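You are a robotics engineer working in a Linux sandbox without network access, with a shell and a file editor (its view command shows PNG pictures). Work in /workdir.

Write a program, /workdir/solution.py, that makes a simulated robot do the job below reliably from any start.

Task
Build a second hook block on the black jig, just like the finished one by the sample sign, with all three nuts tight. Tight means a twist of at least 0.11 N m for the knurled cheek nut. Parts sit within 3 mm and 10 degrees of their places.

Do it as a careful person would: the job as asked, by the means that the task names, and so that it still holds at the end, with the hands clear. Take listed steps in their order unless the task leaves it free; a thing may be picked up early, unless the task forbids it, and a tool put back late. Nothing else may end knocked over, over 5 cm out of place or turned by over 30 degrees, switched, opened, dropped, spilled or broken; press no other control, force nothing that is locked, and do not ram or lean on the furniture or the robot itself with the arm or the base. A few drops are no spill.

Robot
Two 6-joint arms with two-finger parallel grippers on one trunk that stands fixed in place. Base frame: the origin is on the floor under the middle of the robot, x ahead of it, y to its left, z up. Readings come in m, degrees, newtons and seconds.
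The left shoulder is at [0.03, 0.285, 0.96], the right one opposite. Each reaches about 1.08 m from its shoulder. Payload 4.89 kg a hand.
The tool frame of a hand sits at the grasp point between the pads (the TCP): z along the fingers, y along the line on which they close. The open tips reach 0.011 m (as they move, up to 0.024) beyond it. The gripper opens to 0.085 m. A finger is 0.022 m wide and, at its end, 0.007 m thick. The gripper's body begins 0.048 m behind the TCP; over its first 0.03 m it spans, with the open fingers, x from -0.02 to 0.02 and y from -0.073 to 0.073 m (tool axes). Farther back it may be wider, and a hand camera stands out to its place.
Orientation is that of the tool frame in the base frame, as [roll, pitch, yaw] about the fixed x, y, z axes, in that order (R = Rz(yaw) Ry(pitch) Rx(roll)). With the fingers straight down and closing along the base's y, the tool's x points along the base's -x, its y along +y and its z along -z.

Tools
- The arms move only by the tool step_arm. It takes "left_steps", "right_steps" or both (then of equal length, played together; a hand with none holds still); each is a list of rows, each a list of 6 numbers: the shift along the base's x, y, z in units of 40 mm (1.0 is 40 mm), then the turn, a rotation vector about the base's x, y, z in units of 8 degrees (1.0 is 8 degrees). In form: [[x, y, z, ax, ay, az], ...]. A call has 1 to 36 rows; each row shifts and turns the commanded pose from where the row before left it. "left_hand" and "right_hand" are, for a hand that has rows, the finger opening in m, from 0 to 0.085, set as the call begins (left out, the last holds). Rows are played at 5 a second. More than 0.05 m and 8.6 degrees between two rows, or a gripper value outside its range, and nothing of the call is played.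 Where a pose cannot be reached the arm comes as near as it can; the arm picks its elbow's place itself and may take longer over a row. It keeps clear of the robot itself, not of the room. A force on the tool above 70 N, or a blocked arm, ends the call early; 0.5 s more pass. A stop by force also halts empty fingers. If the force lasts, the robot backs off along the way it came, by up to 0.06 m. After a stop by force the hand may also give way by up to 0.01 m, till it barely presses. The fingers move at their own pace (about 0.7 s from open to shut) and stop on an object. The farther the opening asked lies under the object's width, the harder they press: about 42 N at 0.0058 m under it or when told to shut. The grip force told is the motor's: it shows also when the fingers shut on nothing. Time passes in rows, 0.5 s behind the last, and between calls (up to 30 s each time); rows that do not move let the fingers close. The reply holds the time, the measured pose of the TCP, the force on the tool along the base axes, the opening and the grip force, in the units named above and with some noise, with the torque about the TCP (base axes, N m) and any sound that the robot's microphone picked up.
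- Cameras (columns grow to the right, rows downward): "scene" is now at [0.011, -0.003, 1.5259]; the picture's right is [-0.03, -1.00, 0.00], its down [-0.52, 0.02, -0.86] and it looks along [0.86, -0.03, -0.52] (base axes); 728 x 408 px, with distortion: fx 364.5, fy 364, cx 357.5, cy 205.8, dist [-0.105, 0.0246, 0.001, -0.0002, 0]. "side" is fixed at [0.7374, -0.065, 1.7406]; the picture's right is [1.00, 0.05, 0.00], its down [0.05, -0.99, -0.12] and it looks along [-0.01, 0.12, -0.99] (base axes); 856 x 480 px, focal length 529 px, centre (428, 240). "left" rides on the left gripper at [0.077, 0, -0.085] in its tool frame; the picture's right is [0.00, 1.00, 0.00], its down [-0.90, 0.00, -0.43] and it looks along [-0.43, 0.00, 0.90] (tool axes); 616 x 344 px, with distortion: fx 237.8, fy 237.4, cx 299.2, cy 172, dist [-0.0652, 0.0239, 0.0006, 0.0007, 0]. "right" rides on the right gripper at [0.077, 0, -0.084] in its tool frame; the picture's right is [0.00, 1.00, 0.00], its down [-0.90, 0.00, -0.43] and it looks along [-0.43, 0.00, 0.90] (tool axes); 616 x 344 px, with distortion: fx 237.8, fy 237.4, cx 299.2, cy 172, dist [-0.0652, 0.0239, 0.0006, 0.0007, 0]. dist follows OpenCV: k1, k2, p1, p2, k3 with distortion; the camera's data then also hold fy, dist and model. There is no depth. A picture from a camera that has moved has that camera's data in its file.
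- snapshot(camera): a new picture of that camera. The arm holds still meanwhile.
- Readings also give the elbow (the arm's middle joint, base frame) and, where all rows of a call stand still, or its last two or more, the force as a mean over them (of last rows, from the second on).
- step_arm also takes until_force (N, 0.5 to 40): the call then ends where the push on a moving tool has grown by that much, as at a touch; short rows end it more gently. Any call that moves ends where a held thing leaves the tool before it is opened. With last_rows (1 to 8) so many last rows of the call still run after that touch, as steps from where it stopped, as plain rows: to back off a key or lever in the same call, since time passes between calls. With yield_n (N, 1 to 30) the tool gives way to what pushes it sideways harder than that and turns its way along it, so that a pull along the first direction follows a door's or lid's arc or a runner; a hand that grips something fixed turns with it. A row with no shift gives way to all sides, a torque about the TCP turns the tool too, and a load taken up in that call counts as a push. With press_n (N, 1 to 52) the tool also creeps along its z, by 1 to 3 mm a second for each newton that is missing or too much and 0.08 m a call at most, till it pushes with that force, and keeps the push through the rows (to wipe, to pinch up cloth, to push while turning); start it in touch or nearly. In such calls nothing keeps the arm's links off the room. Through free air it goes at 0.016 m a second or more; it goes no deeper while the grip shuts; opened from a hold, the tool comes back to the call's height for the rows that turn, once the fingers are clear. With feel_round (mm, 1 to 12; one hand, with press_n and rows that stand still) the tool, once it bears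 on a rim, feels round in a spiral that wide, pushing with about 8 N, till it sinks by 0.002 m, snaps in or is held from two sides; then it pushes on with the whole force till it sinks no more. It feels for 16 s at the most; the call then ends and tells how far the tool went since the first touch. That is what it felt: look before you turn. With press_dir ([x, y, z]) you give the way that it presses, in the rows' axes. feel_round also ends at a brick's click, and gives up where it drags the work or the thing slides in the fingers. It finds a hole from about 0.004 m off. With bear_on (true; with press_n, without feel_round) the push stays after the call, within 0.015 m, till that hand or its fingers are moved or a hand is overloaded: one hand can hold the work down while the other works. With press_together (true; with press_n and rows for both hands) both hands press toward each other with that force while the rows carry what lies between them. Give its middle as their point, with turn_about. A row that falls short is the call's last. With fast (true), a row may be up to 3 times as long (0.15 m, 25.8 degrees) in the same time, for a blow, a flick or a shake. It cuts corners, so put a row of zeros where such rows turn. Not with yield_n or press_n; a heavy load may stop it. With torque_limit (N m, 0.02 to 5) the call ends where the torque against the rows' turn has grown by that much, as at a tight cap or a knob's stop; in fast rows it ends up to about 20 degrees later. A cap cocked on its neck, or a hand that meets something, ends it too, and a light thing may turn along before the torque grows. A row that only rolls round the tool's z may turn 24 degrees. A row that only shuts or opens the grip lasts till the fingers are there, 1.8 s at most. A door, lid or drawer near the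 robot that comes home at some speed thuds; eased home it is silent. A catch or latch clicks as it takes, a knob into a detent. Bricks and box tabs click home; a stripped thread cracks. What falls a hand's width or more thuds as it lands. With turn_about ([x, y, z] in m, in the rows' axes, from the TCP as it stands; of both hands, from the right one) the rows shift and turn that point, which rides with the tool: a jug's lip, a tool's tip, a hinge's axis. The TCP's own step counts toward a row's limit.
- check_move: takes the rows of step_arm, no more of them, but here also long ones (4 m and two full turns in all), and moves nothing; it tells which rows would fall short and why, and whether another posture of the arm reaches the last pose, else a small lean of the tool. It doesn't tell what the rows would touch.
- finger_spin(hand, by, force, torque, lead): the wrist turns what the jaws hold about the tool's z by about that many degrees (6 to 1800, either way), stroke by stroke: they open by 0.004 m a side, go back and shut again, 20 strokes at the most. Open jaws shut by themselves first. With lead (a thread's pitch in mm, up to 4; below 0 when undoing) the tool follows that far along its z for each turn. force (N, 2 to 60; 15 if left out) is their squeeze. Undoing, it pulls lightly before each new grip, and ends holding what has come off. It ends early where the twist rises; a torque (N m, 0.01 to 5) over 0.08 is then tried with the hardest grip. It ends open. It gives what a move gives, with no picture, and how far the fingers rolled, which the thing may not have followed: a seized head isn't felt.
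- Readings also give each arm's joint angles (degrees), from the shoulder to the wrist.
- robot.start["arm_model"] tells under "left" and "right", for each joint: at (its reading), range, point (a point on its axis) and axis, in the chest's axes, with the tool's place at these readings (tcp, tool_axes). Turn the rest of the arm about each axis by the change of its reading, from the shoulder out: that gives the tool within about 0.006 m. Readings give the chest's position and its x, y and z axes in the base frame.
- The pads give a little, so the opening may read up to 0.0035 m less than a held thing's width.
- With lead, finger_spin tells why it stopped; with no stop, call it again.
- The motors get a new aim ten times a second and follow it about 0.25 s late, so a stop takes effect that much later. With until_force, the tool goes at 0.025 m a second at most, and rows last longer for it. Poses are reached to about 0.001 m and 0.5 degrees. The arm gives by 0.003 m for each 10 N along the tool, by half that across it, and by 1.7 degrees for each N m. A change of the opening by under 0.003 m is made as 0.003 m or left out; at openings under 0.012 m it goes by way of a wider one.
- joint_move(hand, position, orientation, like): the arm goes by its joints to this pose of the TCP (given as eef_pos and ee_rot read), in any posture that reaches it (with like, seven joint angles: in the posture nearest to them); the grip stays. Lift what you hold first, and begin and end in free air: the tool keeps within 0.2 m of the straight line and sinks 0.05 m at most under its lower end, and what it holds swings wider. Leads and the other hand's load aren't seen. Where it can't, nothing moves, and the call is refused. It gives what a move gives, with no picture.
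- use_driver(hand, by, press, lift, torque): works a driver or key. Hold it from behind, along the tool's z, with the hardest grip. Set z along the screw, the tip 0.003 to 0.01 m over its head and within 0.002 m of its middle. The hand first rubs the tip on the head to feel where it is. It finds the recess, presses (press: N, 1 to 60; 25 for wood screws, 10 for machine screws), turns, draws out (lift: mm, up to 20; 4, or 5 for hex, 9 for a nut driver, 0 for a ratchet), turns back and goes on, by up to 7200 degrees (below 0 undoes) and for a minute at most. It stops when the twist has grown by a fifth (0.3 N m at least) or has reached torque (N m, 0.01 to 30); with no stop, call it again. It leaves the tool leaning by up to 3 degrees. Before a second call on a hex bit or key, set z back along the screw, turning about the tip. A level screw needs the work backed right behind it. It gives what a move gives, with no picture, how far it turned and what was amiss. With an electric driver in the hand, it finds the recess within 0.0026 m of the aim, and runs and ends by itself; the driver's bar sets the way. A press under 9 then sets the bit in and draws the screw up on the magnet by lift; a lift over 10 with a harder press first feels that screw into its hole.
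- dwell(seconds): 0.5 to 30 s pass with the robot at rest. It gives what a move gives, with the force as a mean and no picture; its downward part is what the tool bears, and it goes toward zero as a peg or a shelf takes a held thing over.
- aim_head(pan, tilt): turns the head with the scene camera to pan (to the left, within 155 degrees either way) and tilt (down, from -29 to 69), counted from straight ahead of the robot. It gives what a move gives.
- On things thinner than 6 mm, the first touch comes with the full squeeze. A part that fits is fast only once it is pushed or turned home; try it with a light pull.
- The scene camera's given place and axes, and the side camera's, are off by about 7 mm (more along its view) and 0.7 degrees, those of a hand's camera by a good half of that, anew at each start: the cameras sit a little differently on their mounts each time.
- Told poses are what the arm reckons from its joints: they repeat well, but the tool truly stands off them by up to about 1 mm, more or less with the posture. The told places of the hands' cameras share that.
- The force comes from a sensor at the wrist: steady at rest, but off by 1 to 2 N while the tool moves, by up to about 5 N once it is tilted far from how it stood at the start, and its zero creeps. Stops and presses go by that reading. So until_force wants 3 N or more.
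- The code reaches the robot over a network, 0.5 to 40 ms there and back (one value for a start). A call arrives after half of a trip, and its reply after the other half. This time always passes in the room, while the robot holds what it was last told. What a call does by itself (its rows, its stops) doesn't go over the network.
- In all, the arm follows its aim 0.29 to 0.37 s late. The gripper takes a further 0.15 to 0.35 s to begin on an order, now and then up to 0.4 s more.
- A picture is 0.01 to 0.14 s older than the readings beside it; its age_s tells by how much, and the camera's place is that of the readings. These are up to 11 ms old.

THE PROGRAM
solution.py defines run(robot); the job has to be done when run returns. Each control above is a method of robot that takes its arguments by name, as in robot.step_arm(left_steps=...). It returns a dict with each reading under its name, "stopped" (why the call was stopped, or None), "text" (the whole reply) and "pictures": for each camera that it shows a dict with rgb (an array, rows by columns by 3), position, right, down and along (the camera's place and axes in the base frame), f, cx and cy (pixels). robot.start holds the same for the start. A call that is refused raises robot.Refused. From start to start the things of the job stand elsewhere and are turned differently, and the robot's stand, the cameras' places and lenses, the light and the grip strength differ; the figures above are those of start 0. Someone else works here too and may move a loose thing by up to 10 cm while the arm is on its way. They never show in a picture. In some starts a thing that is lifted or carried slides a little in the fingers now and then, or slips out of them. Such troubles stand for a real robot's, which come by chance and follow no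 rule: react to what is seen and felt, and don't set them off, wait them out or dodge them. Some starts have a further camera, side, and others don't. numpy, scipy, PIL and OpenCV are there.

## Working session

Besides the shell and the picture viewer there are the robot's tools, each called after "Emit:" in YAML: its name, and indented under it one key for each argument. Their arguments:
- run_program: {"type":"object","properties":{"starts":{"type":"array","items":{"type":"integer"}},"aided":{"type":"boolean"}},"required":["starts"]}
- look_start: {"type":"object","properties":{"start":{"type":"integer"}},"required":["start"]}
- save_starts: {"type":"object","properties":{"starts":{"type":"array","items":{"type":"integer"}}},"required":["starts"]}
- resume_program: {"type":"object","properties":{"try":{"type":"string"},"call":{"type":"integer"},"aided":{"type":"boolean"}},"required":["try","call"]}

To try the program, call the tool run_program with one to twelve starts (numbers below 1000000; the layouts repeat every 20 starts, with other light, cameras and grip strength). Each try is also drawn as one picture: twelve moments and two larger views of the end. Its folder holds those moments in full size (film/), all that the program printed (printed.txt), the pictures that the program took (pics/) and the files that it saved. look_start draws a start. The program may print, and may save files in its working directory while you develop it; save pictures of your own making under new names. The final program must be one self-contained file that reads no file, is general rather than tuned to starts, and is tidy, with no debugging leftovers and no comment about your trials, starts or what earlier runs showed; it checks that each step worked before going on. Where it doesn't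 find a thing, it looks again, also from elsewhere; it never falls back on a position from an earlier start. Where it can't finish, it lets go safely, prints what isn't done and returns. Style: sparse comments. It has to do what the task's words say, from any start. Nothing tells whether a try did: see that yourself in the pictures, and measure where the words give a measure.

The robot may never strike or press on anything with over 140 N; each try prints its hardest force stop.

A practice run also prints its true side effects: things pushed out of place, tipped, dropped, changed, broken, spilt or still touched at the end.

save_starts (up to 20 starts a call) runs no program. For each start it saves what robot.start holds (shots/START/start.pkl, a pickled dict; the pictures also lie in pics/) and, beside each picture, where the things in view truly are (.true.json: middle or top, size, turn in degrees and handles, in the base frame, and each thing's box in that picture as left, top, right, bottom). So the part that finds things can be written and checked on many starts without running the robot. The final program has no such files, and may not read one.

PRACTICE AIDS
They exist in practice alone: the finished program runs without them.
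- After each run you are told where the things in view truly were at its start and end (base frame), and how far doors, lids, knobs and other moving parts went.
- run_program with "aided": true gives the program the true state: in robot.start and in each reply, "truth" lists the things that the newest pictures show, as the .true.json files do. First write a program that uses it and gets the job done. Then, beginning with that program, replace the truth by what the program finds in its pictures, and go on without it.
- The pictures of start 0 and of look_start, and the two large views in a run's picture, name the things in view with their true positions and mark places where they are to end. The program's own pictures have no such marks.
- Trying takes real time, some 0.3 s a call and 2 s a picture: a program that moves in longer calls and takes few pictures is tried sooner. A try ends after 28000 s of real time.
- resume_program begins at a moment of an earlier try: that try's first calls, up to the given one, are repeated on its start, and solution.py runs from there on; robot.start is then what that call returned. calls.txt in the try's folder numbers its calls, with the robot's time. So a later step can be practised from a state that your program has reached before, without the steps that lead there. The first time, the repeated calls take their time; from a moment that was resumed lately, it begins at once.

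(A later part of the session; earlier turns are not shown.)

```bash
cd /workdir; cat dev/p3_vision.py
```

```text
# ---------------------------------------------------------------- seeing

OPPONENT = np.array([[0.58, 0.58, 0.58], [1.1, -1.1, 0.0], [0.6, 0.6, -1.2]], np.float32)
Fit = namedtuple("Fit", "pose support")


def finger_reach(width):
    """How far the finger tips stand beyond the TCP."""
    return np.interp(width, (16, 28, 34, 50, 70, 85), (24.3, 23.9, 23.4, 21.1, 16.4, 11.0))


def sample(image, pixels, how=cv2.INTER_LINEAR):
    pixels = np.asarray(pixels, np.float32)
    return cv2.remap(image, pixels[..., 0], pixels[..., 1], how)


class View:
    """A picture, with its camera's place corrected by mount (shift and turn in camera axes)."""

    def __init__(self, picture, mount=np.zeros(6)):
        self.rgb = picture["rgb"].astype(np.float32)
        self.contrast = cv2.GaussianBlur(self.rgb, (0, 0), 0.6) @ OPPONENT.T
        self.focal = np.array([picture["f"], picture.get("fy", picture["f"])])
        self.centre = np.array([picture["cx"], picture["cy"]])
        self.lens = picture.get("dist", np.zeros(5))
        axes = np.column_stack([picture["right"], picture["down"], picture["along"]])
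        self.told = 1000 * np.array(picture["position"]), Rotation.from_matrix(axes).as_matrix()
        self.clear = np.zeros(self.rgb.shape[:2], np.float32)
        self.clear[3:-3, 3:-3] = 1
        self.remount(mount)

    def remount(self, mount):
        place, axes = self.told
        self.eye = place + axes @ mount[:3]
        self.axes = axes @ Rotation.from_rotvec(np.radians(mount[3:])).as_matrix()

    def project(self, points):
        local = (points - self.eye) @ self.axes
        flat = np.clip(local[..., :2] / np.maximum(local[..., 2:], 1.0), -3, 3)
        x, y = flat[..., 0], flat[..., 1]
        k1, k2, p1, p2, k3 = self.lens
        r = x * x + y * y
        skew = np.stack([2 * p1 * x * y + p2 * (r + 2 * x * x),
                         2 * p2 * x * y + p1 * (r + 2 * y * y)], -1)
        return (flat * (1 + r * (k1 + r * (k2 + r * k3)))[..., None] + skew) * self.focal + self.centre

    def mask_gripper(self, tcp, axes, width):
        tip, half = finger_reach(width), width / 2
        pad = [(11, half, tip), (11, half + 8, tip), (11, half, tip - 40), (11, half + 15, tip - 36)]
        links = [(14, half, tip - 36), (19, half + 22, tip - 36), (20, 78, -48), (20, 0, -52)]
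        for side in (-1, 1):
            for corners in (pad, links):
                self.mask(tcp + [(s * x, side * y, z) for x, y, z in corners for s in (-1, 1)] @ axes.T)

    def mask(self, points):
        hull = cv2.convexHull(np.round(self.project(points)).astype(np.int32))
        cv2.fillConvexPoly(self.clear, hull, 0)
        cv2.polylines(self.clear, [hull], True, 0, 3)

    def sees(self, points):
        return sample(self.clear, self.project(points)[None])[0] > 0.99

    def shows(self, kind, pose):
        """Whether the picture has the kind's colour where its face would be."""
        points = placed(kind.face, pose)
        points = points[self.sees(points)]
        if not len(points):
            return False
        red, green, blue = np.log(np.median(sample(self.rgb, self.project(points)[None])[0], 0) + 8)
        tint = np.array([red - green, blue - green])
        return bool((tint > kind.tint[0]).all() and (tint < kind.tint[1]).all())

    def ahead(self, height):
        """The middle of the part of a level at that height which the camera sees best."""
        return np.r_[self.eye[:2] + 50 * heading(bearing(self.axes[:, 2]))[:2], height]


def visible_edges(view, model, pose, screens=()):
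    """Points, directions and weights of the model's edges in sight, in its own axes."""
    eye = (view.eye - pose[:3]) @ turned(pose[3])
    lines = [model.lines]
    for x, y, radius, foot, top in model.drums:
        if top - foot > radius:
            aside = radius * heading(bearing((x - eye[0], y - eye[1])) + 90)
            lines += [line((x, y, foot + 1) + s * aside, (x, y, top - 0.5) + s * aside, gap=1.2)
                      for s in (-1, 1)]
    lines = np.vstack(lines)
    sight = eye - lines[:, :3]
    facing = sight[:, 0] * lines[:, 4] - sight[:, 1] * lines[:, 3] > 0.15 * sight[:, 2]
    feet = lines[facing & (lines[:, 6] > 0)]
    points = np.vstack([lines[:, :3], feet[:, :3] - feet[:, 6:] * UP])
    ways = np.vstack([lines[:, 3:6], feet[:, 3:6]])
    weights = np.r_[np.ones(len(lines)), np.full(len(feet), 0.4)]

    seen = view.sees(placed(points, pose))
    slope = (eye - points)[:, :2] / (eye - points)[:, 2:]
    for x, y, radius, foot, top in [*model.drums, *screens]:
        offset = points[:, :2] - (x, y)
        rise = -(offset * slope).sum(1) / np.maximum((slope ** 2).sum(1), 1e-9)
        rise = np.minimum(np.maximum(rise, np.maximum(foot - points[:, 2], 0)), top - points[:, 2])
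        miss = np.linalg.norm(offset + slope * rise[:, None], axis=1)
        seen &= (points[:, 2] > top - 0.3) | (miss > radius - 0.3)
    return points[seen], ways[seen], weights[seen]


def find_edges(view, model, pose, reach, screens=()):
    """Looks up to reach pixels across each edge of the model for the edge in the picture."""
    points, ways, weights = visible_edges(view, model, pose, screens)
    if not len(points):
        return points, np.zeros((0, 2)), np.zeros((0, 2)), weights, weights
    pixels = view.project(placed(points, pose))
    along = view.project(placed(points + 0.1 * ways, pose)) - pixels
    across = along[:, ::-1] * (-1, 1) / np.maximum(np.linalg.norm(along, axis=1), 1e-9)[:, None]
    steps = np.arange(-reach - 1, reach + 1.01, 0.25)
    profile = sample(view.contrast, pixels[:, None] + steps[:, None] * across[:, None], cv2.INTER_CUBIC)
    change = np.linalg.norm(profile[:, 5:] - profile[:, :-5], axis=2)
    steps = (steps[5:] + steps[:-5])[1:-1] / 2
    before, at, after = change[:, :-2], change[:, 1:-1], change[:, 2:]
    merit = at * ((at >= before) & (at > after)) * np.exp(-0.5 * (steps / reach) ** 2)
    best = np.arange(len(points)), merit.argmax(1)
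    bend = np.minimum(before[best] - 2 * at[best] + after[best], -1e-6)
    shift = steps[best[1]] + np.clip(0.125 * (before[best] - after[best]) / bend, -0.25, 0.25)
    strength = (merit[best] > 0) * at[best] ** 2 / (at[best] ** 2 + 12.0 ** 2)
    return points, pixels + shift[:, None] * across, across, weights, strength


def misfit(view, pose, edges):
    points, pixels, across = edges[:3]
    return ((view.project(placed(points, pose)) - pixels) * across).sum(1)


def weighted_misfit(views, pose, edges):
    return np.concatenate([misfit(view, pose, e) * e[3] * e[4] for view, e in zip(views, edges)])


def fit(views, model, pose, free=(0, 1), reaches=(3, 2, 1.25), screens=()):
    """Moves the model onto the pictures' edges; support is the share of its edges found."""
    pose, free = np.array(pose, float), list(free)
    for reach in reaches:
        edges = [find_edges(view, model, pose, reach, screens) for view in views]
        if sum(len(e[0]) for e in edges) < 15:
            return Fit(pose, 0.0)
        spread = np.eye(4)[free]
        step = least_squares(
            lambda d: np.r_[weighted_misfit(views, pose + d @ spread, edges), 0.02 * d],
            np.zeros(len(free)), loss="cauchy", f_scale=0.25 * reach, max_nfev=15).x
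        pose = pose + step @ spread
    found = sum((e[3] * e[4] * (abs(misfit(view, pose, e)) < 0.8)).sum() for view, e in zip(views, edges))
    return Fit(pose, found / sum(e[3].sum() for e in edges))


def fit_mount(views, poses, height=None):
    """The camera's error on its mount and the jig's pose, from views that show the jig at poses."""
    slack = np.array([8, 8, 8, 0.8, 0.8, 0.8])

    def split(guess):
        return guess[:6], np.r_[guess[6:8], guess[8] if height is None else height, guess[9]]

    def errors(guess):
        mount, pose = split(guess)
        for view in views:
            view.remount(mount)
        return np.r_[weighted_misfit(views, pose, edges), mount / slack]

    for view in views:
        view.remount(np.zeros(6))
    edges = [find_edges(view, JIG, pose, 1.5) for view, pose in zip(views, poses)]
    guess = least_squares(errors, np.r_[np.zeros(6), np.median(poses, axis=0)], loss="soft_l1", max_nfev=15).x
    for _ in range(2):
        guess = least_squares(errors, guess, loss="cauchy", f_scale=0.3, max_nfev=15).x
        errors(guess)
        edges = [find_edges(view, JIG, split(guess)[1], 1.25) for view in views]
    return split(guess)


def matches(view, model, centre, span, yaws=(0.0,), pitch=1.0, count=1):
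    """The best places for the model's level edges within span of centre, with their scores."""
    size = int(np.hypot(*model.lines[:, :2].T).max() / pitch) + 2
    cells = int(span / pitch)
    ticks = np.arange(-cells - size, cells + size + 1) * pitch
    grid = np.stack([*np.meshgrid(ticks, ticks), np.zeros((len(ticks),) * 2)], -1) + centre[:3]
    scores = np.zeros((len(yaws), 2 * cells + 1, 2 * cells + 1), np.float32)
    for height in np.unique(model.lines[:, 2]):
        pixels = view.project(grid + height * UP)
        flat = sample(view.contrast, pixels)
        dx, dy = (cv2.Sobel(flat, -1, *order) / 8 for order in ((1, 0), (0, 1)))
        level = sample(view.clear, pixels) / ((dx * dx + dy * dy).sum(2) + 7.0 ** 2)
        field = np.dstack([(dx * dx - dy * dy).sum(2) * level, 2 * (dx * dy).sum(2) * level])
        lines = model.lines[model.lines[:, 2] == height]
        for score, yaw in zip(scores, yaws):
            spots = np.round(lines[:, :3] @ turned(yaw).T / pitch).astype(int) + size
            double = 2 * np.radians(bearing(lines[:, 3:5].T) + yaw + 90)
            stamp = np.zeros((2 * size + 1, 2 * size + 1, 2), np.float32)
            np.add.at(stamp, (spots[:, 1], spots[:, 0]), np.column_stack([np.cos(double), np.sin(double)]))
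            score += cv2.matchTemplate(field, stamp, cv2.TM_CCORR) / len(model.lines)
    best, which = scores.max(0), scores.argmax(0)
    found = []
    for _ in range(count):
        row, column = np.unravel_index(best.argmax(), best.shape)
        found.append(Fit(np.r_[grid[row + size, column + size], yaws[which[row, column]]], best[row, column]))
        cv2.circle(best, (int(column), int(row)), int(max(12, 0.4 * size * pitch) / pitch), -1, -1)
    return found


def around(yaw, turn, step=1.0):
    return yaw + np.arange(-turn, turn + step / 2, step)


def best_of(fits):
    return max(fits, key=lambda found: found.support)


def search(views, kind, height):
    """Everything in the views that looks like the kind lying at that height, the likeliest first."""
    size = np.hypot(*kind.shape.lines[:, :2].T).max()
    pitch = np.interp(size, (15, 70), (1, 2))
    yaws = (0.0,) if kind.is_round else np.arange(0, 360, 360 / round(1.3 * size))
    rough = [match for view in views
             for match in matches(view, kind.shape, view.ahead(height), 190, yaws, pitch, 8 if kind.is_round else 3)]
    tried, found = [], []
    for pose, score in sorted(rough, key=lambda match: -match.support):
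        if score < 0.45 or any(apart(pose, other) < 4 for other in tried):
            continue
        tried.append(pose)
        whole = [view for view in views if view.sees(placed(kind.shape.lines, pose)).mean() > 0.85]
        nearest = sorted(whole, key=lambda view: apart(view.eye, pose))[:3]
        if any(view.shows(kind, pose) for view in nearest):
            fits = sorted((fit([view], kind.shape, pose, freedom(kind)) for view in nearest),
                          key=lambda each: -each.support)[:2]
            found.append(Fit(fits[0].pose, np.mean([each.support for each in fits])))
    return sorted(found, key=lambda each: -each.support)


def freedom(kind):
    return (0, 1) if kind.is_round else (0, 1, 3)
```

```bash
cd /workdir; cat dev/p4_arm.py dev/p5_plan.py
```

```text
# ---------------------------------------------------------------- moving

ARM_FOOT, WRIST_ASIDE, WRIST_LINK, HAND_LENGTH = np.array([60.0, 420.0, 960.0]), 134.0, 100.0, 242.0
MAX_STRETCH, MAX_ROLL = 809.0, 168.0
STILL = np.zeros(6)
FINE = np.array([40, 40, 40, 16, 16, 16])


def tool_axes(yaw, lean=0.0):
    """Fingers down, the camera on the side of yaw; lean tips the fingers away from that side."""
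    upright = np.column_stack([heading(yaw), heading(yaw - 90), -UP])
    return upright @ Rotation.from_euler("y", -lean, degrees=True).as_matrix()


def finger_drop(width, lean):
    """How far the lowest corner of the finger tips is under the TCP."""
    return finger_reach(width) * np.cos(np.radians(lean)) + 12 * abs(np.sin(np.radians(lean)))


def overhang(lean):
    """How far the TCP of a leaning hand stands beside the point that it grips."""
    return 0.4 * (lean - np.clip(lean, -20, 20))


def row(shift, before, after):
    turn = Rotation.from_matrix(after @ before.T).as_rotvec(degrees=True)
    return np.r_[shift / 40, turn / 8]


class Arm:
    def __init__(self, rig, name):
        self.rig, self.name = rig, name
        self.side = 1 if name == "left" else -1
        self.foot = ARM_FOOT * (1, self.side, 1)
        self.mount = np.zeros(6)
        self.bench = None  # the bench's height as this arm sees or feels it
        self.sightings = None  # views of the bare jig, and its pose in each

    def reading(self, what):
        return np.array(self.rig.state[f"{self.name}_{what}"], float)

    @property
    def tcp(self):
        return 1000 * self.reading("eef_pos")

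    @property
    def axes(self):
        return Rotation.from_euler("xyz", self.reading("ee_rot"), degrees=True).as_matrix()

    @property
    def width(self):
        return 1000 * float(self.reading("width"))

    @property
    def yaw(self):
        return self.unwound(bearing(self.axes[:, 1]) + 90, self.tcp)

    @property
    def lean(self):
        return np.degrees(np.arcsin(-self.axes[2, 0]))

    @property
    def lowest(self):
        return self.tcp[2] - finger_drop(self.width, self.lean)

    def swing(self, point):
        """The bearing of the arm's plane with its wrist at point."""
        offset = point[:3] - self.foot
        return bearing(offset) + self.side * np.degrees(np.arcsin(WRIST_ASIDE / np.hypot(*offset[:2])))

    def unwound(self, yaw, point):
        middle = self.swing(point) + 180
        return middle + wrap(yaw - middle)

    def posture(self, tcp, yaw, lean=0.0):
        """How far the arm is stretched and its last joint rolled at a pose."""
        axes = tool_axes(yaw, lean)
        wrist = tcp - HAND_LENGTH * axes[:, 2]
        left = heading(self.swing(wrist) + 90)
        link = np.cross(axes[:, 2], left)
        link /= np.linalg.norm(link)
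        stretch = np.linalg.norm(wrist - self.foot + self.side * WRIST_ASIDE * left - WRIST_LINK * link)
        return stretch, abs(bearing(-link @ axes))

    def reaches(self, tcp, yaw, lean=0.0, spare=0.0):
        stretch, roll = self.posture(tcp, yaw, lean)
        return stretch < MAX_STRETCH - spare and roll < MAX_ROLL

    def drawn_in(self, tcp, yaw, lean=0.0):
        """The pose's place, moved toward the arm's foot till it is in reach."""
        inward = -heading(bearing(tcp - self.foot))
        while self.posture(tcp, yaw, lean)[0] > MAX_STRETCH - 8:
            tcp = tcp + 5 * inward
        return tcp

    def play(self, rows, opening=None, **options):
        """Plays rows; tells whether a touch or twist that the options ask for ended them."""
        if opening is not None:
            options[f"{self.name}_hand"] = float(np.clip(opening, 0, 85)) / 1000
        for first in range(0, len(rows), 36):
            steps = [[float(value) for value in step] for step in rows[first:first + 36]]
            stopped = self.rig.call("step_arm", **{f"{self.name}_steps": steps}, **options)["stopped"]
            if stopped and ("left the tool" in stopped or not {"until_force", "torque_limit"} & set(options)):
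                raise Trouble(stopped)
            if stopped:
                return True
        return False

    def move(self, tcp, yaw=None, lean=None, stride=40.0, **options):
        """Goes straight to a pose and comes to rest there."""
        first, way = np.array([self.yaw, self.lean]), tcp - self.tcp
        change = np.array([self.unwound(self.yaw if yaw is None else yaw, tcp),
                           self.lean if lean is None else lean]) - first
        count = int(max(np.linalg.norm(way) / stride, np.linalg.norm(change) / 7.5)) + 1
        axes = [self.axes] + [tool_axes(*(first + change * (k + 1) / count)) for k in range(count)]
        rows = [row(way / count, before, after) for before, after in zip(axes, axes[1:])]
        if self.play(rows + [STILL] * 2, **options):
            raise Trouble("something is in the hand's way")
        if np.linalg.norm(tcp - self.tcp) > 6:
            raise Trouble("the arm fell short")

    def home_in(self, tcp, yaw, lean):
        """Ends a move with the whole steps of 1 mm and half a degree that the arm can make."""
        for _ in range(3):
            error = row(tcp - self.tcp, self.axes, tool_axes(yaw, lean)) * FINE
            steps = np.round(error) * (abs(error) > (0.6, 0.6, 1.0, 0.7, 0.7, 0.7))
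            if not steps.any():
                return
            self.play([steps / FINE, STILL, STILL])

    def sink(self, depth, force=4.0, stride=2.0):
        """Goes down by depth; tells whether it met something on the way."""
        count = int(depth / stride) + 1
        return self.play([[0, 0, -depth / count / 40, 0, 0, 0]] * count, until_force=force)

    def orbit(self, angle, **options):
        """Screws the hand along the upright between its finger tips; tells whether a twist ended that."""
        count = int(abs(angle) / (23 if abs(self.lean) < 2 else 8)) + 1
        yaws, radius = self.yaw + angle * np.arange(count + 1) / count, overhang(self.lean)
        rows = [np.r_[(radius * (heading(end) - heading(start)) + PITCH * (end - start) / 360 * UP) / 40,
                      0, 0, (end - start) / 8] for start, end in zip(yaws, yaws[1:])]
        return self.play(rows + [STILL] * 2, **options)

    def jaws(self, opening):
        self.play([STILL] * 2, opening)

    def holds(self, kind):
        return abs(self.width - kind.width) < 2.5 and self.reading("grip_force") > 5

    def twist(self, count):
        """The torque about the upright with the arm at rest, as a mean of so many readings."""
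        readings = [self.reading("wrist_torque")[2]]
        while len(readings) < count:
            self.play([STILL])
            readings.append(self.reading("wrist_torque")[2])
        return np.mean(readings)

    def look(self):
        view = View(self.rig.call("snapshot", camera=self.name)["pictures"][self.name], self.mount)
        view.mask_gripper(self.tcp, self.axes, self.width)
        return view


class Rig:
    def __init__(self, robot):
        self.robot, self.state = robot, dict(robot.start)
        self.left, self.right = Arm(self, "left"), Arm(self, "right")
        self.arms = self.left, self.right

    def call(self, control, **arguments):
        reply = getattr(self.robot, control)(**arguments)
        self.state.update(reply)
        return reply


# ---------------------------------------------------------------- planning

Grasp = namedtuple("Grasp", "arm yaw lean")
Plan = namedtuple("Plan", "cost grasp goal")
Stroke = namedtuple("Stroke", "arm lean first last")
FINGER_PLAY = 7.0  # a side, while the fingers go down round a part
LEANS = (0, 8, -8, 16, -16, 24, -24, 32, -32, 40, -40)


def placed_blocks(blocks, pose):
    return [[*point_on(pose, along)[:2], pose[3], length, width, radius, pose[2] + top]
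            for along, length, width, radius, top in blocks]


def gaps(points, blocks):
    """The distance from each point to the nearest of the placed blocks."""
    x, y, yaw, length, width, radius, top = np.array(blocks).T
    local = (points[:, :1] - x + 1j * (points[:, 1:2] - y)) * np.exp(-1j * np.radians(yaw))
    aside = np.hypot(np.maximum(abs(local.real) - length, 0), np.maximum(abs(local.imag) - width, 0))
    return np.maximum(aside - radius, points[:, 2:3] - top).min(1)


def room_at(pose, blocks):
    return gaps(np.array([[pose[0], pose[1], 0.0]]), blocks)[0]


def hand_points(tcp, yaw, lean, opening):
    """Points on the outside of the fingers, the gripper's body and the camera."""
    half, tip = opening / 2, finger_reach(opening)
    finger = [(half, 0), (half + 7.5, 0), (half + 10, 15), (half + 14, 30), (half + 24, 38),
              (min(half + 38, 70), 52), (73, tip + 48), (35, tip + 48), (0, tip + 48)]
    points = [(x * (1 + back / 90), s * y, tip - back)
              for y, back in finger for s in (-1, 1) for x in (-11, -4, 4, 11)]
    points += [(x, y, z) for x, z in ((-42, -80), (55, -70), (80, -68), (105, -78))
               for y in (-28, -14, 0, 14, 28)]
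    return tcp + np.array(points) @ tool_axes(yaw, lean).T


def gripping(kind, pose, yaw, lean):
    """Where the TCP is when the fingers have the part between their tips."""
    tips = point_on(pose, -3 if kind is CHEEK else 0, up=kind.grip)
    return tips + finger_drop(kind.width, lean) * UP + overhang(lean) * heading(yaw)


def pose_cost(arm, kind, pose, yaw, lean, blocks, safe_height):
    """How awkward it is to hold a part at pose and to lift it from there; inf if it can't be done."""
    tcp = gripping(kind, pose, yaw, lean)
    stretch, roll = arm.posture(tcp + (safe_height - pose[2]) * UP, yaw, lean)
    if stretch > MAX_STRETCH or roll > MAX_ROLL:
        return np.inf
    room = gaps(hand_points(tcp, yaw, lean, kind.width + 2 * FINGER_PLAY), blocks).min()
    if room < 0.5:
        return np.inf
    crossing = max(0, -arm.side * pose[1] - 100)
    return roll / 40 + max(0, stretch - 770) / 6 + 2 * max(0, 7 - room) + crossing / 20


def hand_yaws(kind, pose):
    if kind.is_round:
        return np.arange(0.0, 360.0, 15.0)
    offsets = (0, -20, 20) if kind is HOOK else (0,)
    return [pose[3] + flip + offset for flip in (0, 180) for offset in offsets]


def best_transfer(arms, thing, goals, any_turn, blocks, safe_height):
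    """The least awkward way to take the thing to one of the goals, or None."""
    kind, pose, best = thing.kind, thing.pose, Plan(np.inf, None, None)
    for lean in LEANS:
        for arm in arms if abs(lean) < best.cost else ():
            picks = sorted((pose_cost(arm, kind, pose, yaw, lean, blocks, safe_height) + thing.penalty(yaw), yaw)
                           for yaw in hand_yaws(kind, pose))
            for (cost, yaw), goal in product(picks[:8], goals):
                for turn in np.arange(-180.0, 180.0, 15.0) if any_turn else [goal[3] - pose[3]]:
                    end = np.r_[goal[:3], pose[3] + turn]
                    total = cost + abs(lean) + abs(arm.unwound(yaw + turn, end) - arm.unwound(yaw, pose)) / 50
                    if total < best.cost:
                        total += pose_cost(arm, kind, end, yaw + turn, lean, blocks, safe_height)
                    if total < best.cost:
                        best = Plan(total, Grasp(arm, yaw, lean), end)
    return best if best.grasp else None


def best_stroke(arms, pose, blocks, safe_height):
    """The arm, lean and range of yaw with which a nut at pose is turned best, or None."""
    strokes = []
    for arm, lean in product(arms, range(0, 41, 5)):
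        yaws = around(arm.swing(pose) + 180, 160, 4)
        costs = np.array([pose_cost(arm, NUT, pose, yaw, lean, blocks, safe_height) for yaw in yaws])
        for run in np.split(np.arange(len(yaws)), np.flatnonzero(np.isinf(costs))):
            run = run[np.isfinite(costs[run])]
            if len(run) > 12:
                strokes.append((lean + 600 / len(run) + costs[run].mean() / 4,
                                Stroke(arm, lean, yaws[run[-1]], yaws[run[0]])))
    return min(strokes, key=lambda stroke: stroke[0])[1] if strokes else None
```

```bash
cd /workdir; sed -n 1,420p dev/p6_job.py
```

```text
# ---------------------------------------------------------------- the job

ATTEMPTS = 6
OVERVIEWS = ((700, 0), (560, 0), (820, -200), (820, 200), (600, -300), (600, 300))
CARRYING = 18.0  # a row's length with a part in the fingers
RUN_DOWN, LONGEST_RUN = 2070.0, 2800.0  # a nut's turn till it nears the cheek, and at most
SNUG, ENOUGH, TIGHT = 0.08, 0.12, 0.15  # N m


class Thing:
    def __init__(self, kind, pose):
        self.kind, self.pose = kind, np.array(pose, float)
        self.raised, self.blocked = 0.0, []

    def penalty(self, yaw):
        """Hand yaws near one at which the fingers met something are avoided."""
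        return sum(30 * np.cos(np.radians(yaw - other)) ** 2 for other in self.blocked)


class Hold:
    """A part in the fingers, and the place it was taken from."""

    def __init__(self, arm, kind, pose, lean):
        self.arm, self.kind, self.origin, self.lean = arm, kind, pose.copy(), lean
        self.offset = (pose[:3] - arm.tcp) @ arm.axes
        self.twist = pose[3] - arm.yaw
        self.seen = self.offset

    def pose(self):
        return np.r_[self.arm.tcp + self.arm.axes @ self.offset, self.arm.yaw + self.twist]

    def hand_at(self, pose, up=0.0):
        """TCP, yaw and lean that bring the part to up over pose."""
        yaw = pose[3] - self.twist
        return pose[:3] + up * UP - tool_axes(yaw, self.lean) @ self.offset, yaw, self.lean


def is_spent(felt):
    """Whether the twists felt show a tight nut, or fingers that only slip round it."""
    snug = np.flatnonzero(np.array(felt) > SNUG)
    return len(snug) > 0 and (felt[-1] >= TIGHT or len(felt) - snug[0] > 18)


class Job:
    def __init__(self, robot):
        self.rig = Rig(robot)
        self.jig = self.sample = self.rest = self.active = self.hold = None
        self.loose, self.done, self.tight, self.known, self.blocked = [], [], [], [], []
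        self.surveys, self.stale = 0, True
        self.turns = {seat.name: 0.0 for seat in SEATS}

    # ------------------------------------------------------------ what is where

    @property
    def bench(self):
        return self.jig[2] - JIG_HEIGHT

    @property
    def safe_height(self):
        return self.jig[2] + PIN_TIP + 10

    def seat_pose(self, seat):
        return np.r_[point_on(self.jig, seat.along, up=seat.height), self.jig[3]]

    def things(self, kind):
        return [thing for thing in self.loose if thing.kind is kind]

    def wanted(self, kind):
        return sum(seat.kind is kind for seat in SEATS[len(self.done):])

    def blocks(self, without=None):
        blocks = placed_blocks(JIG_BLOCKS, self.jig)
        for known, pose in ((SAMPLE.blocks, self.sample), (REST_BLOCKS, self.rest)):
            if pose is not None:
                blocks += placed_blocks(known, pose)
        for seat in self.done:
            blocks += placed_blocks(seat.kind.blocks, self.seat_pose(seat))
        for thing in self.loose:
            if thing is not without:
                blocks += placed_blocks(thing.kind.blocks, thing.pose)
        return blocks

    def free_spots(self, margin, blocks):
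        """Places on the bench, amid the things seen so far, that have margin of room round them."""
        hull = cv2.convexHull(np.float32([self.jig[:2], self.sample[:2], *self.known]))
        spots = [np.r_[point_on(self.jig, along, across, -JIG_HEIGHT), 0]
                 for along in range(-250, 251, 20) for across in range(-160, 41, 20)]
        return [spot for spot in spots if room_at(spot, blocks) > margin
                and cv2.pointPolygonTest(hull, (float(spot[0]), float(spot[1])), True) > 0]

    def outline(self):
        """The jig's edges as seen from above, with the parts that are on it."""
        lines = JIG.lines
        for seat in self.done:
            cover = placed_blocks(seat.kind.blocks, np.array([seat.along, 0, seat.height, 0]))
            lines = np.vstack([lines[gaps(lines, cover) >= 0],
                               shifted(seat.kind.shape, seat.along, seat.height).lines])
        return shape([lines])

    def screens(self, over=0.0):
        """Drums for the parts on the jig that stand higher than over and hide what is behind them."""
        drums = [(seat.along + along + x, 0, radius + 0.5, seat.height + (7 if radius > 12 and top > 8 else 0),
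                  seat.height + top) for seat in self.done for along, length, _, radius, top in seat.kind.blocks
                 for x in np.linspace(-length, length, int(length / 4) + 1)]
        return np.array([drum for drum in drums if drum[4] > over]).reshape(-1, 5)

    # ------------------------------------------------------------ getting about

    def rise(self, arm):
        if self.jig is not None and arm.lowest < self.safe_height - 6:
            arm.move(arm.tcp + (self.safe_height - arm.lowest) * UP, stride=20)

    def park(self, arm):
        self.rise(arm)
        arm.move(np.array([430.0, 380 * arm.side, 1020]), 180, 0)

    def travel(self, arm, tcp, yaw, lean, opening=None):
        if self.active is not arm:
            self.park(self.rig.left if arm is self.rig.right else self.rig.right)
            self.active = arm
        self.rise(arm)
        arm.move(arm.drawn_in(tcp, yaw, lean), yaw, lean, CARRYING if self.hold else 40, opening=opening)

    def nearest_arm(self, point):
        return min(self.rig.arms, key=lambda arm: apart(arm.foot, point))

    def look_down(self, arm, point, height, yaw, lean=0, opening=None, back=70.0):
        """A picture from over point, with the TCP at that height and the fingers out of the way."""
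        slant = np.radians(lean)
        back = (back - (height - point[2]) * np.sin(slant)) / np.cos(slant)
        self.travel(arm, np.r_[point[:2], height] - back * heading(yaw), yaw, lean, opening)
        return arm.look()

    def look_from(self, point, turn, opening=85):
        arm = self.nearest_arm(point)
        self.jig[2] = arm.bench + JIG_HEIGHT
        return self.look_down(arm, point, self.jig[2] + 75, arm.swing(point) + 180 + turn, 0, opening, 50)

    # ------------------------------------------------------------ finding

    def find_jig(self):
        model = self.outline()
        heights = np.arange(725.0, 826, 25) if self.sample is None else [self.jig[2]]
        for spot in OVERVIEWS:
            arm = self.nearest_arm(spot)
            self.travel(arm, np.r_[spot, 1020.0], 180, 0, opening=85)
            view = arm.look()
            if self.sample is not None:
                view.mask(placed(SAMPLE_SHAPE.lines, self.sample))
            rough = best_of(matches(view, model, view.ahead(z), 330, np.arange(0, 360, 4.0), 2.5)[0]
                            for z in heights)
            match = matches(view, model, rough.pose, 8, around(rough.pose[3], 4), 1.2)[0]
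            dbg('find_jig', rough.pose, rough.support, match.pose, match.support)
            if match.support > 0.48:
                self.jig = match.pose
                return
        raise Trouble("the jig was not found")

    def calibrate(self, arm):
        """Looks at the bare jig from several sides to learn how the hand's camera really sits."""
        views, poses = [], []
        for turn, lean, ahead in ((0, 15, 10), (-70, 0, 20), (0, 0, 60), (70, 0, 20), (0, 0, 0)):
            yaw = arm.swing(self.jig) + 180 + turn
            self.travel(arm, self.jig[:3] - ahead * heading(yaw) + 80 * UP, yaw, lean, opening=85)
            arm.mount = np.zeros(6)
            view = arm.look()
            rough = best_of(matches(view, JIG, self.jig + (0, 0, dz, 0), 25, around(self.jig[3], 3), 1.0)[0]
                            for dz in (-10, -5, 0, 5, 10))
            found = fit([view], JIG, rough.pose, (0, 1, 2, 3), (4, 3, 2, 1.25))
            dbg('cal', rough.pose, rough.support, found.pose, found.support)
            if found.support > 0.5:
                views.append(view)
                poses.append(found.pose)
        if len(views) < 4 or np.ptp(poses, axis=0)[:2].max() > 20:
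            raise Trouble("the jig is not where it was seen")
        arm.mount, self.jig = fit_mount(views, poses)
        arm.bench, arm.sightings = self.bench, (views, poses)
        dbg('seen mount', arm.name, arm.mount, self.jig)

    def prepare(self):
        self.find_jig()
        for arm in self.rig.arms:
            if arm.bench is None:
                self.calibrate(arm)

    def feel_bench(self, arm):
        """Touches a free spot of the bench, which settles the camera's place along the fingers."""
        if self.stale:
            self.survey()
        spots = [(apart(spot, self.jig) + 10 * max(0, arm.posture(spot[:3] + 90 * UP, 180)[0] - 770), spot)
                 for spot in self.free_spots(36, self.blocks())]
        if not spots:
            raise Trouble("no free spot of the bench was seen")
        spot = min(spots, key=lambda pair: pair[0])[1]
        yaw, tcp = arm.swing(spot) + 180, np.r_[spot[:2], arm.bench + finger_reach(20)]
        self.travel(arm, tcp + (self.safe_height - self.bench) * UP, yaw, 0, opening=20)
        arm.move(tcp + 7 * UP, stride=5, until_force=5)
        if not arm.sink(16, 3, 1) or abs(arm.lowest - arm.bench) > 5.5:
            raise Trouble("the bench was not felt where it was seen")
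        arm.bench = arm.lowest
        arm.mount, jig = fit_mount(*arm.sightings, arm.bench + JIG_HEIGHT)
        self.jig[2] = jig[2]
        dbg('mount', arm.name, arm.mount, jig, 'at', spot)
        self.rise(arm)

    def see_jig(self, view):
        """Takes the jig's exact place from a close view; tells whether it was there."""
        closed = any(seat.kind is CHEEK for seat in self.done)
        screens = self.screens(STACK + PLATE if closed else 0)
        rough = matches(view, self.outline(), self.jig, 12, around(self.jig[3], 4), 0.8)[0]
        found = fit([view], CLOSED_BLOCK if closed else JIG, rough.pose, (0, 1, 3), screens=screens)
        if not closed:
            found = fit([view], BACK_CHEEK, found.pose, (0, 1, 3), (2, 1.25), screens)
        dbg('jig', rough.support, found.pose, found.support)
        if found.support > 0.42:
            self.jig = found.pose
        return found.support > 0.42

    def check_jig(self):
        for turn in (0, 50, -50, 0, 90):
            if self.see_jig(self.look_from(self.jig, turn)):
                return
            if turn:
                self.find_jig()
        raise Trouble("the jig can't be made out")

    def survey(self):
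        """Looks over the bench round the jig, from other spots each time, and lists the loose parts."""
        shift, turn, height = ((0, 0, 115), (45, 25, 130), (-45, -25, 130))[self.surveys % 3]
        self.surveys += 1
        spots = [point_on(self.jig, along + shift, across + shift / 2)
                 for along, across in ((280, -120), (280, 0), (95, 0), (95, -120),
                                       (-95, -120), (-95, 0), (-280, 0), (-280, -120))]
        views, yaw = [], self.jig[3] - 90 + turn
        for spot in sorted(spots, key=lambda spot: self.nearest_arm(spot) is not self.active):
            views.append(self.look_down(self.nearest_arm(spot), spot, self.jig[2] + height, yaw, 0, 85, 27))
        self.loose, self.stale = [], False
        samples = search(views, SAMPLE, self.bench)
        if samples and samples[0].support > 0.55:
            self.sample = samples[0].pose
        if self.sample is None:
            self.stale = True
            raise Trouble("the sample was not found")
        for kind in filter(self.wanted, PARTS):
            heights = (REST_HEIGHT, 0) if kind is CHEEK else (0,)
            found = [each for up in heights for each in search(views, kind, self.bench + up)]
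            for pose, support in sorted(found, key=lambda each: -each.support):
                if support < (0.66 if kind.is_round else 0.55) or len(self.things(kind)) == self.wanted(kind):
                    break
                if room_at(pose, self.blocks()) > 3 or kind is CHEEK and apart(pose, self.jig) > 40:
                    dbg('seen', kind.name, pose, support)
                    self.note(kind, pose)

    def note(self, kind, pose):
        thing = Thing(kind, pose)
        thing.raised = REST_HEIGHT if pose[2] > self.bench + REST_HEIGHT / 2 else 0
        thing.blocked = [yaw for place, yaw in self.blocked if apart(place, pose) < 10]
        if thing.raised and self.rest is None:
            self.rest = thing.pose.copy()
        self.loose.append(thing)
        self.known.append(pose[:2].copy())
        return thing

    def is_seated(self, seat, view=None):
        """Whether a part of the seat's kind is seen on it, in that view or from other sides."""
        kind = seat.kind
        for turn in (0, 60, -60):
            pose = self.seat_pose(seat)
            seen = view if view and not turn else self.look_from(pose, turn)
            poses = [pose + (0, 0, up, 0) for up in ((0, 5) if kind is NUT else (0,))]
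            if kind is HOOK:
                poses = [pose + (0, 0, 0, yaw) for yaw in around(0, 30, 6)]
            found = best_of(fit([seen], kind.shape, start, freedom(kind)) for start in poses)
            dbg('seated?', seat.name, turn, found.pose - pose, found.support, seen.shows(kind, found.pose))
            if found.support > 0.4 and apart(found.pose, pose) < 3 and seen.shows(kind, found.pose):
                return True
        return False

    # ------------------------------------------------------------ carrying

    def pick(self, thing, grasp):
        arm, yaw, lean = grasp
        kind, free = thing.kind, freedom(thing.kind)
        thing.pose[2] = arm.bench + thing.raised
        lift = self.safe_height - thing.pose[2]
        middle = point_on(thing.pose, BOWL / 2 if kind is HOOK else 0)
        height = gripping(kind, thing.pose, yaw, lean)[2] + lift
        view = self.look_down(arm, middle, height, yaw, lean, kind.width + 2 * FINGER_PLAY,
                              70 if kind.is_round else 60)
        rough = matches(view, kind.shape, thing.pose, 14, around(thing.pose[3], 0 if kind.is_round else 8, 2), 0.7)[0]
        found = fit([view], kind.shape, rough.pose, free)
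        dbg('found', kind.name, rough.support, found.pose, found.support, 'eye', (view.eye - found.pose[:3]) @ arm.axes)
        if found.support < 0.38 or not view.shows(kind, found.pose):
            raise Trouble(f"the {kind.name} is not where it was seen")
        yaw += wrap(found.pose[3] - thing.pose[3])
        pose = thing.pose = found.pose

        tcp = gripping(kind, pose, yaw, lean)
        arm.move(tcp + lift * UP, yaw, lean)
        self.blocked.append((pose, yaw))
        arm.move(tcp + 4 * UP, yaw, lean, stride=5, until_force=5)
        arm.home_in(tcp + 4 * UP, yaw, lean)
        close = fit([arm.look()], kind.shape, pose, free)
        dbg('close', (close.pose - pose)[:3] @ arm.axes, close.support)
        if close.support < 0.33 or apart(close.pose, pose) > 4:
            self.blocked.pop()
            raise Trouble(f"the {kind.name} has been moved")
        touched = arm.sink(16, 3, 1)
        felt = arm.lowest - arm.bench
        dbg('touch', arm.lowest, arm.bench)
        # A sheave's rim is high enough to be taken with a finger standing on something flat.
        if not touched or not -3 < felt < (9 if kind in (TEAL, CREAM) else 3):
            raise Trouble("the bench was not felt where it was seen")
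        self.blocked.pop()
        arm.move(np.r_[arm.tcp[:2], max(tcp[2] + felt * (felt < 3), arm.tcp[2] + 0.7)])

        arm.jaws(kind.width - 8)
        self.hold = Hold(arm, kind, pose, lean)
        held = fit([arm.look()], kind.shape, pose, free)
        dbg('gripped', arm.width, arm.reading('grip_force'), 'top', (pose[:3] - arm.tcp) @ arm.axes, 'held', (held.pose[:3] - arm.tcp) @ arm.axes, held.pose[3] - pose[3], held.support)
        if not arm.holds(kind) or held.support < 0.3:
            raise Trouble(f"the {kind.name} is not gripped well")
        # The jaws centre the part across them; along them the view from above is the better one.
        across = arm.axes[:, 1]
        centred = held.pose[:3] if kind is CHEEK else (held.pose[:3] + arm.tcp) / 2
        pose = np.r_[pose[:3] + across * (across @ (centred - pose[:3])), held.pose[3]]
        self.hold = Hold(arm, kind, pose, lean)
        self.hold.seen = (held.pose[:3] - arm.tcp) @ arm.axes
        self.loose.remove(thing)
        arm.move(*self.hold.hand_at(pose, lift), stride=15)

    def set_down(self, pose):
        hold, arm = self.hold, self.hold.arm
        if apart(hold.pose(), pose) > 3:
            arm.move(arm.tcp + max(0, self.safe_height - hold.pose()[2]) * UP, stride=15)
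            arm.move(*hold.hand_at(pose, self.safe_height - pose[2]), stride=CARRYING)
        arm.move(*hold.hand_at(pose, min(20, hold.pose()[2] - pose[2])), stride=15)
        arm.sink(24, 3)
        self.let_go()

    def let_go(self):
        arm, self.hold = self.hold.arm, None
        arm.jaws(arm.width + 9)
        self.rise(arm)

    def stage(self, thing):
        """Brings a part that no arm can take straight to its seat to a free spot between the arms."""
        blocks = self.blocks(thing)
        spots = self.free_spots(np.hypot(*thing.kind.shape.lines[:, :2].T).max() + 20, blocks)
        spots.sort(key=lambda spot: max(apart(spot, arm.foot) for arm in self.rig.arms))
        plan = best_transfer(self.rig.arms, thing, spots[:3], True, blocks, self.safe_height)
        if not plan:
            raise Trouble(f"the {thing.kind.name} is out of reach")
        dbg('stage', plan.cost, plan.grasp.arm.name, plan.grasp[1:], plan.goal)
        self.pick(thing, plan.grasp)
        self.set_down(plan.goal)
        return self.note(thing.kind, plan.goal)

    def check_hold(self, view):
        """Makes sure that the part has not slid in the fingers, and blanks it out of the view."""
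        hold, arm, kind = self.hold, self.hold.arm, self.hold.kind
        held = fit([view], kind.shape, hold.pose(), freedom(kind))
        slide = np.linalg.norm((held.pose[:3] - arm.tcp) @ arm.axes - hold.seen)
        turn = held.pose[3] - hold.pose()[3]
        dbg('held', arm.width, (held.pose[:3] - arm.tcp) @ arm.axes - hold.seen, turn, held.support)
        if not arm.holds(kind) or held.support < 0.33 or slide > 2 or abs(turn) > 5:
            raise Trouble(f"the {kind.name} has slid in the fingers")
        hold.twist += turn
        lines = kind.shape.lines[:, :3] * (1.1, 1.1, 1)
        view.mask(placed(np.vstack([lines, lines * (1, 1, 0)]), held.pose))

    def put(self, seat, yaw):
        """Lowers the held part onto its pin; where it stops short, it tries a little aside."""
        hold, arm, kind = self.hold, self.hold.arm, seat.kind
        self.jig[2] = arm.bench + JIG_HEIGHT
        goal = np.r_[self.seat_pose(seat)[:3], yaw]
        tcp, hand_yaw, lean = hold.hand_at(goal, self.safe_height - goal[2])
        aside = 60 * heading(hand_yaw + 90) * (kind is CHEEK)
        aside *= np.sign(aside @ (arm.foot - tcp))
        middle = np.r_[(goal[:2] + self.jig[:2]) / 2, self.jig[2] + STACK]
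        view = self.look_down(arm, middle + aside, tcp[2], hand_yaw, lean, back=55)
        self.check_hold(view)
        if not self.see_jig(view):
            raise Trouble("the jig is not where it was seen")
        goal = np.r_[self.seat_pose(seat)[:3], yaw if kind.is_round else self.jig[3]]
        arm.move(*hold.hand_at(goal, self.safe_height - goal[2]), stride=CARRYING)
        # A nut stops on the thread's start; a part well down its pin slides the rest by itself.
        near = 7.3 if kind is NUT else np.clip(16 - seat.height, 2.5, 6)
        height = PIN_TIP + 0.5 - seat.height
        arm.move(*hold.hand_at(goal, height + 2), stride=4, until_force=5)
        for along, across in ((0, 0), (1, 0), (-1, 0), (0, 1), (0, -1), (2, 0), (-2, 0), (1, 1), (1, -1)):
            aim = goal + np.r_[1.1 * arm.axes[:2, :2] @ (along, across), 0, 0]
            arm.home_in(*hold.hand_at(aim, height + 2))
            dbg('over', along, across, (hold.pose()[:3] - goal[:3]) @ arm.axes, wrap(hold.pose()[3] - goal[3]))
            arm.sink(height + 4, 4, 1 if height < 15 else 2)
            height = hold.pose()[2] - goal[2]
            dbg('sunk', height, (hold.pose()[:3] - goal[:3]) @ arm.axes, arm.reading('wrist_force'))
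            if height < near:
                break
            arm.move(arm.tcp + 2 * UP)
        else:
            raise Trouble(f"the {seat.name} does not go onto its pin")
        if seat.height == 0:
            arm.move(arm.tcp + 1.5 * UP)
        self.let_go()

    def install(self, seat):
        kind = seat.kind
        if self.stale or not self.things(kind):
            self.survey()
            if len(self.things(kind)) < self.wanted(kind) and self.is_seated(seat):
                return self.done.append(seat)
        if not self.things(kind):
            raise Trouble(f"the {kind.name} was not found")

        def plan_for(thing):
            return best_transfer(self.rig.arms, thing, [self.seat_pose(seat)], kind.is_round,
                                 self.blocks(thing), self.safe_height), thing

        plan, thing = min(map(plan_for, self.things(kind)), key=lambda pair: pair[0].cost if pair[0] else np.inf)
```

```bash
cd /workdir; sed -n 420,600p dev/p6_job.py; cat dev/rec.py dev/cfg.py; cat dev/ex5.py
```

```text
        plan, thing = min(map(plan_for, self.things(kind)), key=lambda pair: pair[0].cost if pair[0] else np.inf)
        if not plan or abs(plan.grasp.lean) > 24 and apart(thing.pose, self.nearest_arm(thing.pose).foot) > 900:
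            plan, thing = plan_for(self.stage(thing))
        if not plan:
            raise Trouble(f"the {seat.name}'s place is out of reach")
        dbg('=== plan', seat.name, plan.cost, plan.grasp.arm.name, plan.grasp[1:], plan.goal[3] - thing.pose[3])
        self.pick(thing, plan.grasp)
        self.put(seat, plan.goal[3])
        if not self.is_seated(seat, plan.grasp.arm.look()):
            raise Trouble(f"the {seat.name} is not on its pin")
        self.done.append(seat)

    # ------------------------------------------------------------ finishing

    def hook_error(self):
        """How far the hook is swung away from the block's axis."""
        for turn in (0, 60, -60):
            view = self.look_from(point_on(self.jig, HOOK_PIN), turn)
            if self.see_jig(view):
                pose = self.seat_pose(HOOK_SEAT)
                rough = matches(view, BOWL_SHAPE, pose, 1, around(pose[3], 60, 2))[0]
                found = fit([view], BOWL_SHAPE, np.r_[pose[:3], rough.pose[3]], (3,))
                dbg('hook', rough.support, found.pose[3] - pose[3], found.support)
                if found.support > 0.35 and view.shows(HOOK, found.pose):
                    return found.pose[3] - pose[3]
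        raise Trouble("the hook can't be made out")

    def straighten_hook(self):
        """Closes the fingers loosely on the hook's bowl, which swings it into line."""
        error = self.hook_error()
        if abs(error) < 4:
            return
        bowl = HOOK._replace(width=30, grip=2)
        pose = np.r_[point_on(self.jig, HOOK_PIN + BOWL + 1, up=HOOK_SEAT.height), self.jig[3]]
        blocks = placed_blocks(CHEEK.blocks, self.seat_pose(SEATS[5]))
        cost, arm, yaw, lean = min(((pose_cost(arm, bowl, pose, yaw, lean, blocks, self.safe_height) + abs(lean),
                                     arm, yaw, lean) for arm, yaw, lean
                                    in product(self.rig.arms, hand_yaws(bowl, pose), LEANS)), key=lambda way: way[0])
        if np.isinf(cost):
            raise Trouble("the hook is out of reach")
        tcp = gripping(bowl, pose, yaw, lean)
        opening = bowl.width + 10 + 2 * BOWL * abs(np.sin(np.radians(error)))
        self.travel(arm, tcp + (self.safe_height - pose[2]) * UP, yaw, lean, opening)
        arm.move(tcp, yaw, lean, stride=5, until_force=5)
        arm.home_in(tcp, yaw, lean)
        arm.jaws(bowl.width + 1)
        arm.jaws(bowl.width + 10)
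        if abs(self.hook_error()) > 6:
            raise Trouble("the hook is askew")

    def tighten(self, seat):
        """Runs a nut down its thread in strokes and tightens it by the twist felt at the wrist."""
        stroke = best_stroke(self.rig.arms, self.seat_pose(seat), self.blocks_beside(seat), self.safe_height)
        if not stroke:
            raise Trouble(f"the {seat.name} is out of reach")
        arm, lean, first, last = stroke
        dbg('=== stroke', seat.name, arm.name, lean, first, last)
        self.jig[2] = arm.bench + JIG_HEIGHT
        middle = (first + last) / 2
        if not self.see_jig(self.look_down(arm, self.seat_pose(seat), self.jig[2] + 75, middle, lean, 28, 55)):
            raise Trouble("the jig is not where it was seen")
        centre = self.seat_pose(seat)[:3]

        tcp = gripping(NUT, np.r_[centre, 0], first, lean) + 1.2 * UP
        arm.move(tcp + 20 * UP, first, lean)
        arm.move(tcp, first, lean, stride=4, until_force=5)
        felt = []
        while True:
            arm.home_in(tcp, first, lean)
            running = self.turns[seat.name] < RUN_DOWN
            zero = arm.twist(1 if running else 4)
            arm.jaws(NUT.width - 8)
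            if not arm.holds(NUT):
                raise Trouble(f"the {seat.name} is not between the fingers")
            dbg('stroke', self.turns[seat.name], arm.width, arm.reading('grip_force'), arm.reading('wrist_force'), zero, arm.tcp - centre)
            if not running:
                self.snug_up(arm, last, zero, felt)
            elif arm.orbit(max(last - first, self.turns[seat.name] - RUN_DOWN - 2), torque_limit=SNUG + 0.02):
                dbg('limit', arm.yaw - first, arm.reading('wrist_force'), arm.reading('wrist_torque'))
                self.turns[seat.name] = RUN_DOWN
            self.turns[seat.name] += first - arm.yaw
            arm.jaws(NUT.width + 8)
            if is_spent(felt) or self.turns[seat.name] > LONGEST_RUN:
                break
            arm.orbit(first - arm.yaw)
        dbg('zero after', arm.twist(3))
        self.rise(arm)
        if max(felt, default=0) < ENOUGH:
            raise Trouble(f"the {seat.name} does not get tight")
        found = fit([arm.look()], NUT_SHAPE, self.seat_pose(seat), (0, 1))
        dbg('tight', seat.name, max(felt), self.turns[seat.name], (found.pose - self.seat_pose(seat))[:3] @ arm.axes, found.support)
        print(seat.name, round(max(felt), 3), round(self.turns[seat.name]))  # dbg
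        self.tight.append(seat)

    def blocks_beside(self, seat):
        return [block for block in self.blocks() if apart(block, self.seat_pose(seat)) > 1 or block[5] > 12]

    def snug_up(self, arm, last, zero, felt):
        """Turns on in small steps, noting the twist after each, till the stroke or the nut is done."""
        while arm.yaw > last + 3 and not is_spent(felt):
            arm.orbit(-min(4 if max(felt[-4:], default=0) > SNUG / 2 else 12, arm.yaw - last))
            felt.append(arm.twist(2 if arm.twist(1) - zero > ENOUGH - 0.02 else 1) - zero)
        dbg('snug', np.array(felt) * 10, arm.reading('wrist_force'), arm.tcp)

    def recover(self):
        """Frees the hand, putting back what it holds, and looks at the jig anew."""
        self.stale = True
        if self.hold and self.hold.arm.holds(self.hold.kind):
            self.set_down(self.hold.origin)
        self.hold = None
        if self.active:
            if self.active.reading("grip_force") > 5:
                self.active.jaws(self.active.width + 9)
            self.rise(self.active)
        if all(arm.bench for arm in self.rig.arms):
            self.check_jig()

    def insist(self, step, *arguments):
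        for attempt in range(ATTEMPTS):
            try:
                if attempt:
                    self.recover()
                return step(*arguments)
            except Trouble as trouble:
                dbg('!!! TROUBLE', trouble, self.active.tcp, self.active.width)
                print(f'[{_N[0]}]', str(trouble)[:70])  # dbg
                self.active.look()  # dbg
                if attempt == ATTEMPTS - 1:
                    raise

    def build(self):
        self.insist(self.prepare)
        for arm in self.rig.arms:
            self.insist(self.feel_bench, arm)
        for seat in SEATS:
            self.insist(self.install, seat)
            if seat.kind is CHEEK:
                self.insist(self.straighten_hook)
            if seat.kind is NUT and SPIN:
                self.insist(self.tighten, seat)
        self.insist(self.straighten_hook)

    def withdraw(self):
        try:
            if self.hold and self.hold.arm.holds(self.hold.kind):
                self.set_down(self.hold.origin)
        finally:
            if self.active:
                if self.active.reading("grip_force") > 5:
                    self.active.jaws(self.active.width + 9)
                self.park(self.active)


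def run(robot):
    job, faults = Job(robot), []
    for step in (job.build, job.withdraw):
        try:
            step()
        except (Trouble, robot.Refused) as trouble:
            faults.append(str(trouble))
    left = [f"{seat.name} not fitted" for seat in SEATS[len(job.done):]]
    left += [f"{seat.name} not tight" for seat in job.done if seat.kind is NUT and seat not in job.tight]
    if faults:
        print("Not finished:", "; ".join(faults + left))
    else:
        print("The hook block is built and its three nuts are tight.")

# ---- development recorder
import pickle as _pickle, traceback as _tb, os as _os, time as _time
class _Rec:
    def __init__(s, robot):
        s._r = robot; s.start = robot.start; s.Refused = robot.Refused; s.log = [('start', {}, s._slim(robot.start))]
    def _slim(s, o):
        o = dict(o)
        if o.get('pictures'):
            o['pictures'] = {c: {k: (cv2.imencode('.png', v)[1] if k == 'rgb' else v) for k, v in p.items()} for c, p in o['pictures'].items()}
        return o
    def __getattr__(s, name):
        f = getattr(s._r, name)
        def g(**k):
            o = f(**k); s.log.append((name, k, s._slim(o))); _N[0] = len(s.log) - 1; return o
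        return g
_N = [0]
def dbg(*a):
    print(f'[{_N[0]}]', *[np.round(np.float64(x), 2).tolist() if isinstance(x, (np.ndarray, np.floating, float)) else x for x in a], file=open('dbg.txt', 'a'))
_run = run
def run(robot):
    r = _Rec(robot); t = _time.process_time()
    try:
        _run(r)
    except Exception:
        print(_tb.format_exc())
    _pickle.dump(r.log, open('log.pkl', 'wb')); print('cpu', round(_time.process_time() - t, 1))
SPIN = True
def run(robot):
    rig = Rig(robot); arm = rig.right
    tcp = arm.tcp.copy(); first = arm.yaw
    def show(tag, look=True):
        t = arm.twist(2); f = arm.reading('wrist_force'); n = ''
        if look:
            arm.look()
            n = [(x['centre'][2], x['yaw'], x.get('tilt')) for x in rig.state['truth'] if x['name'] in ('knurled cheek nut', 'front cheek') and apart(1000*np.array(x['centre']), tcp) < (20 if 'nut' in x['name'] else 100)]
        dbg(tag, round(arm.tcp[2], 1), round(arm.yaw - first), round(float(arm.reading('grip_force'))), f, round(t, 3), n)
    show('begin')
    for k in range(26):
        arm.orbit(-12); show('step')
    arm.jaws(28); arm.orbit(first - arm.yaw); arm.home_in(tcp, first, 0); show('open'); arm.jaws(12)
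    for k in range(10):
        arm.orbit(-12); show('step')
    arm.jaws(28); arm.move(arm.tcp + 16 * UP); arm.orbit(first - arm.yaw); arm.jaws(12)
    arm.home_in(tcp + 11 * UP, first, 0); show('over')
    arm.sink(10, 4, 1); show('touch')
    for force in (25, 40):
        for k in range(5):
            arm.play([[0, 0, 0, 0, 0, -4 / 8]] * 2 + [STILL] * 2, press_n=force); show('press')
    arm.move(arm.tcp + 20 * UP); show('off')
```

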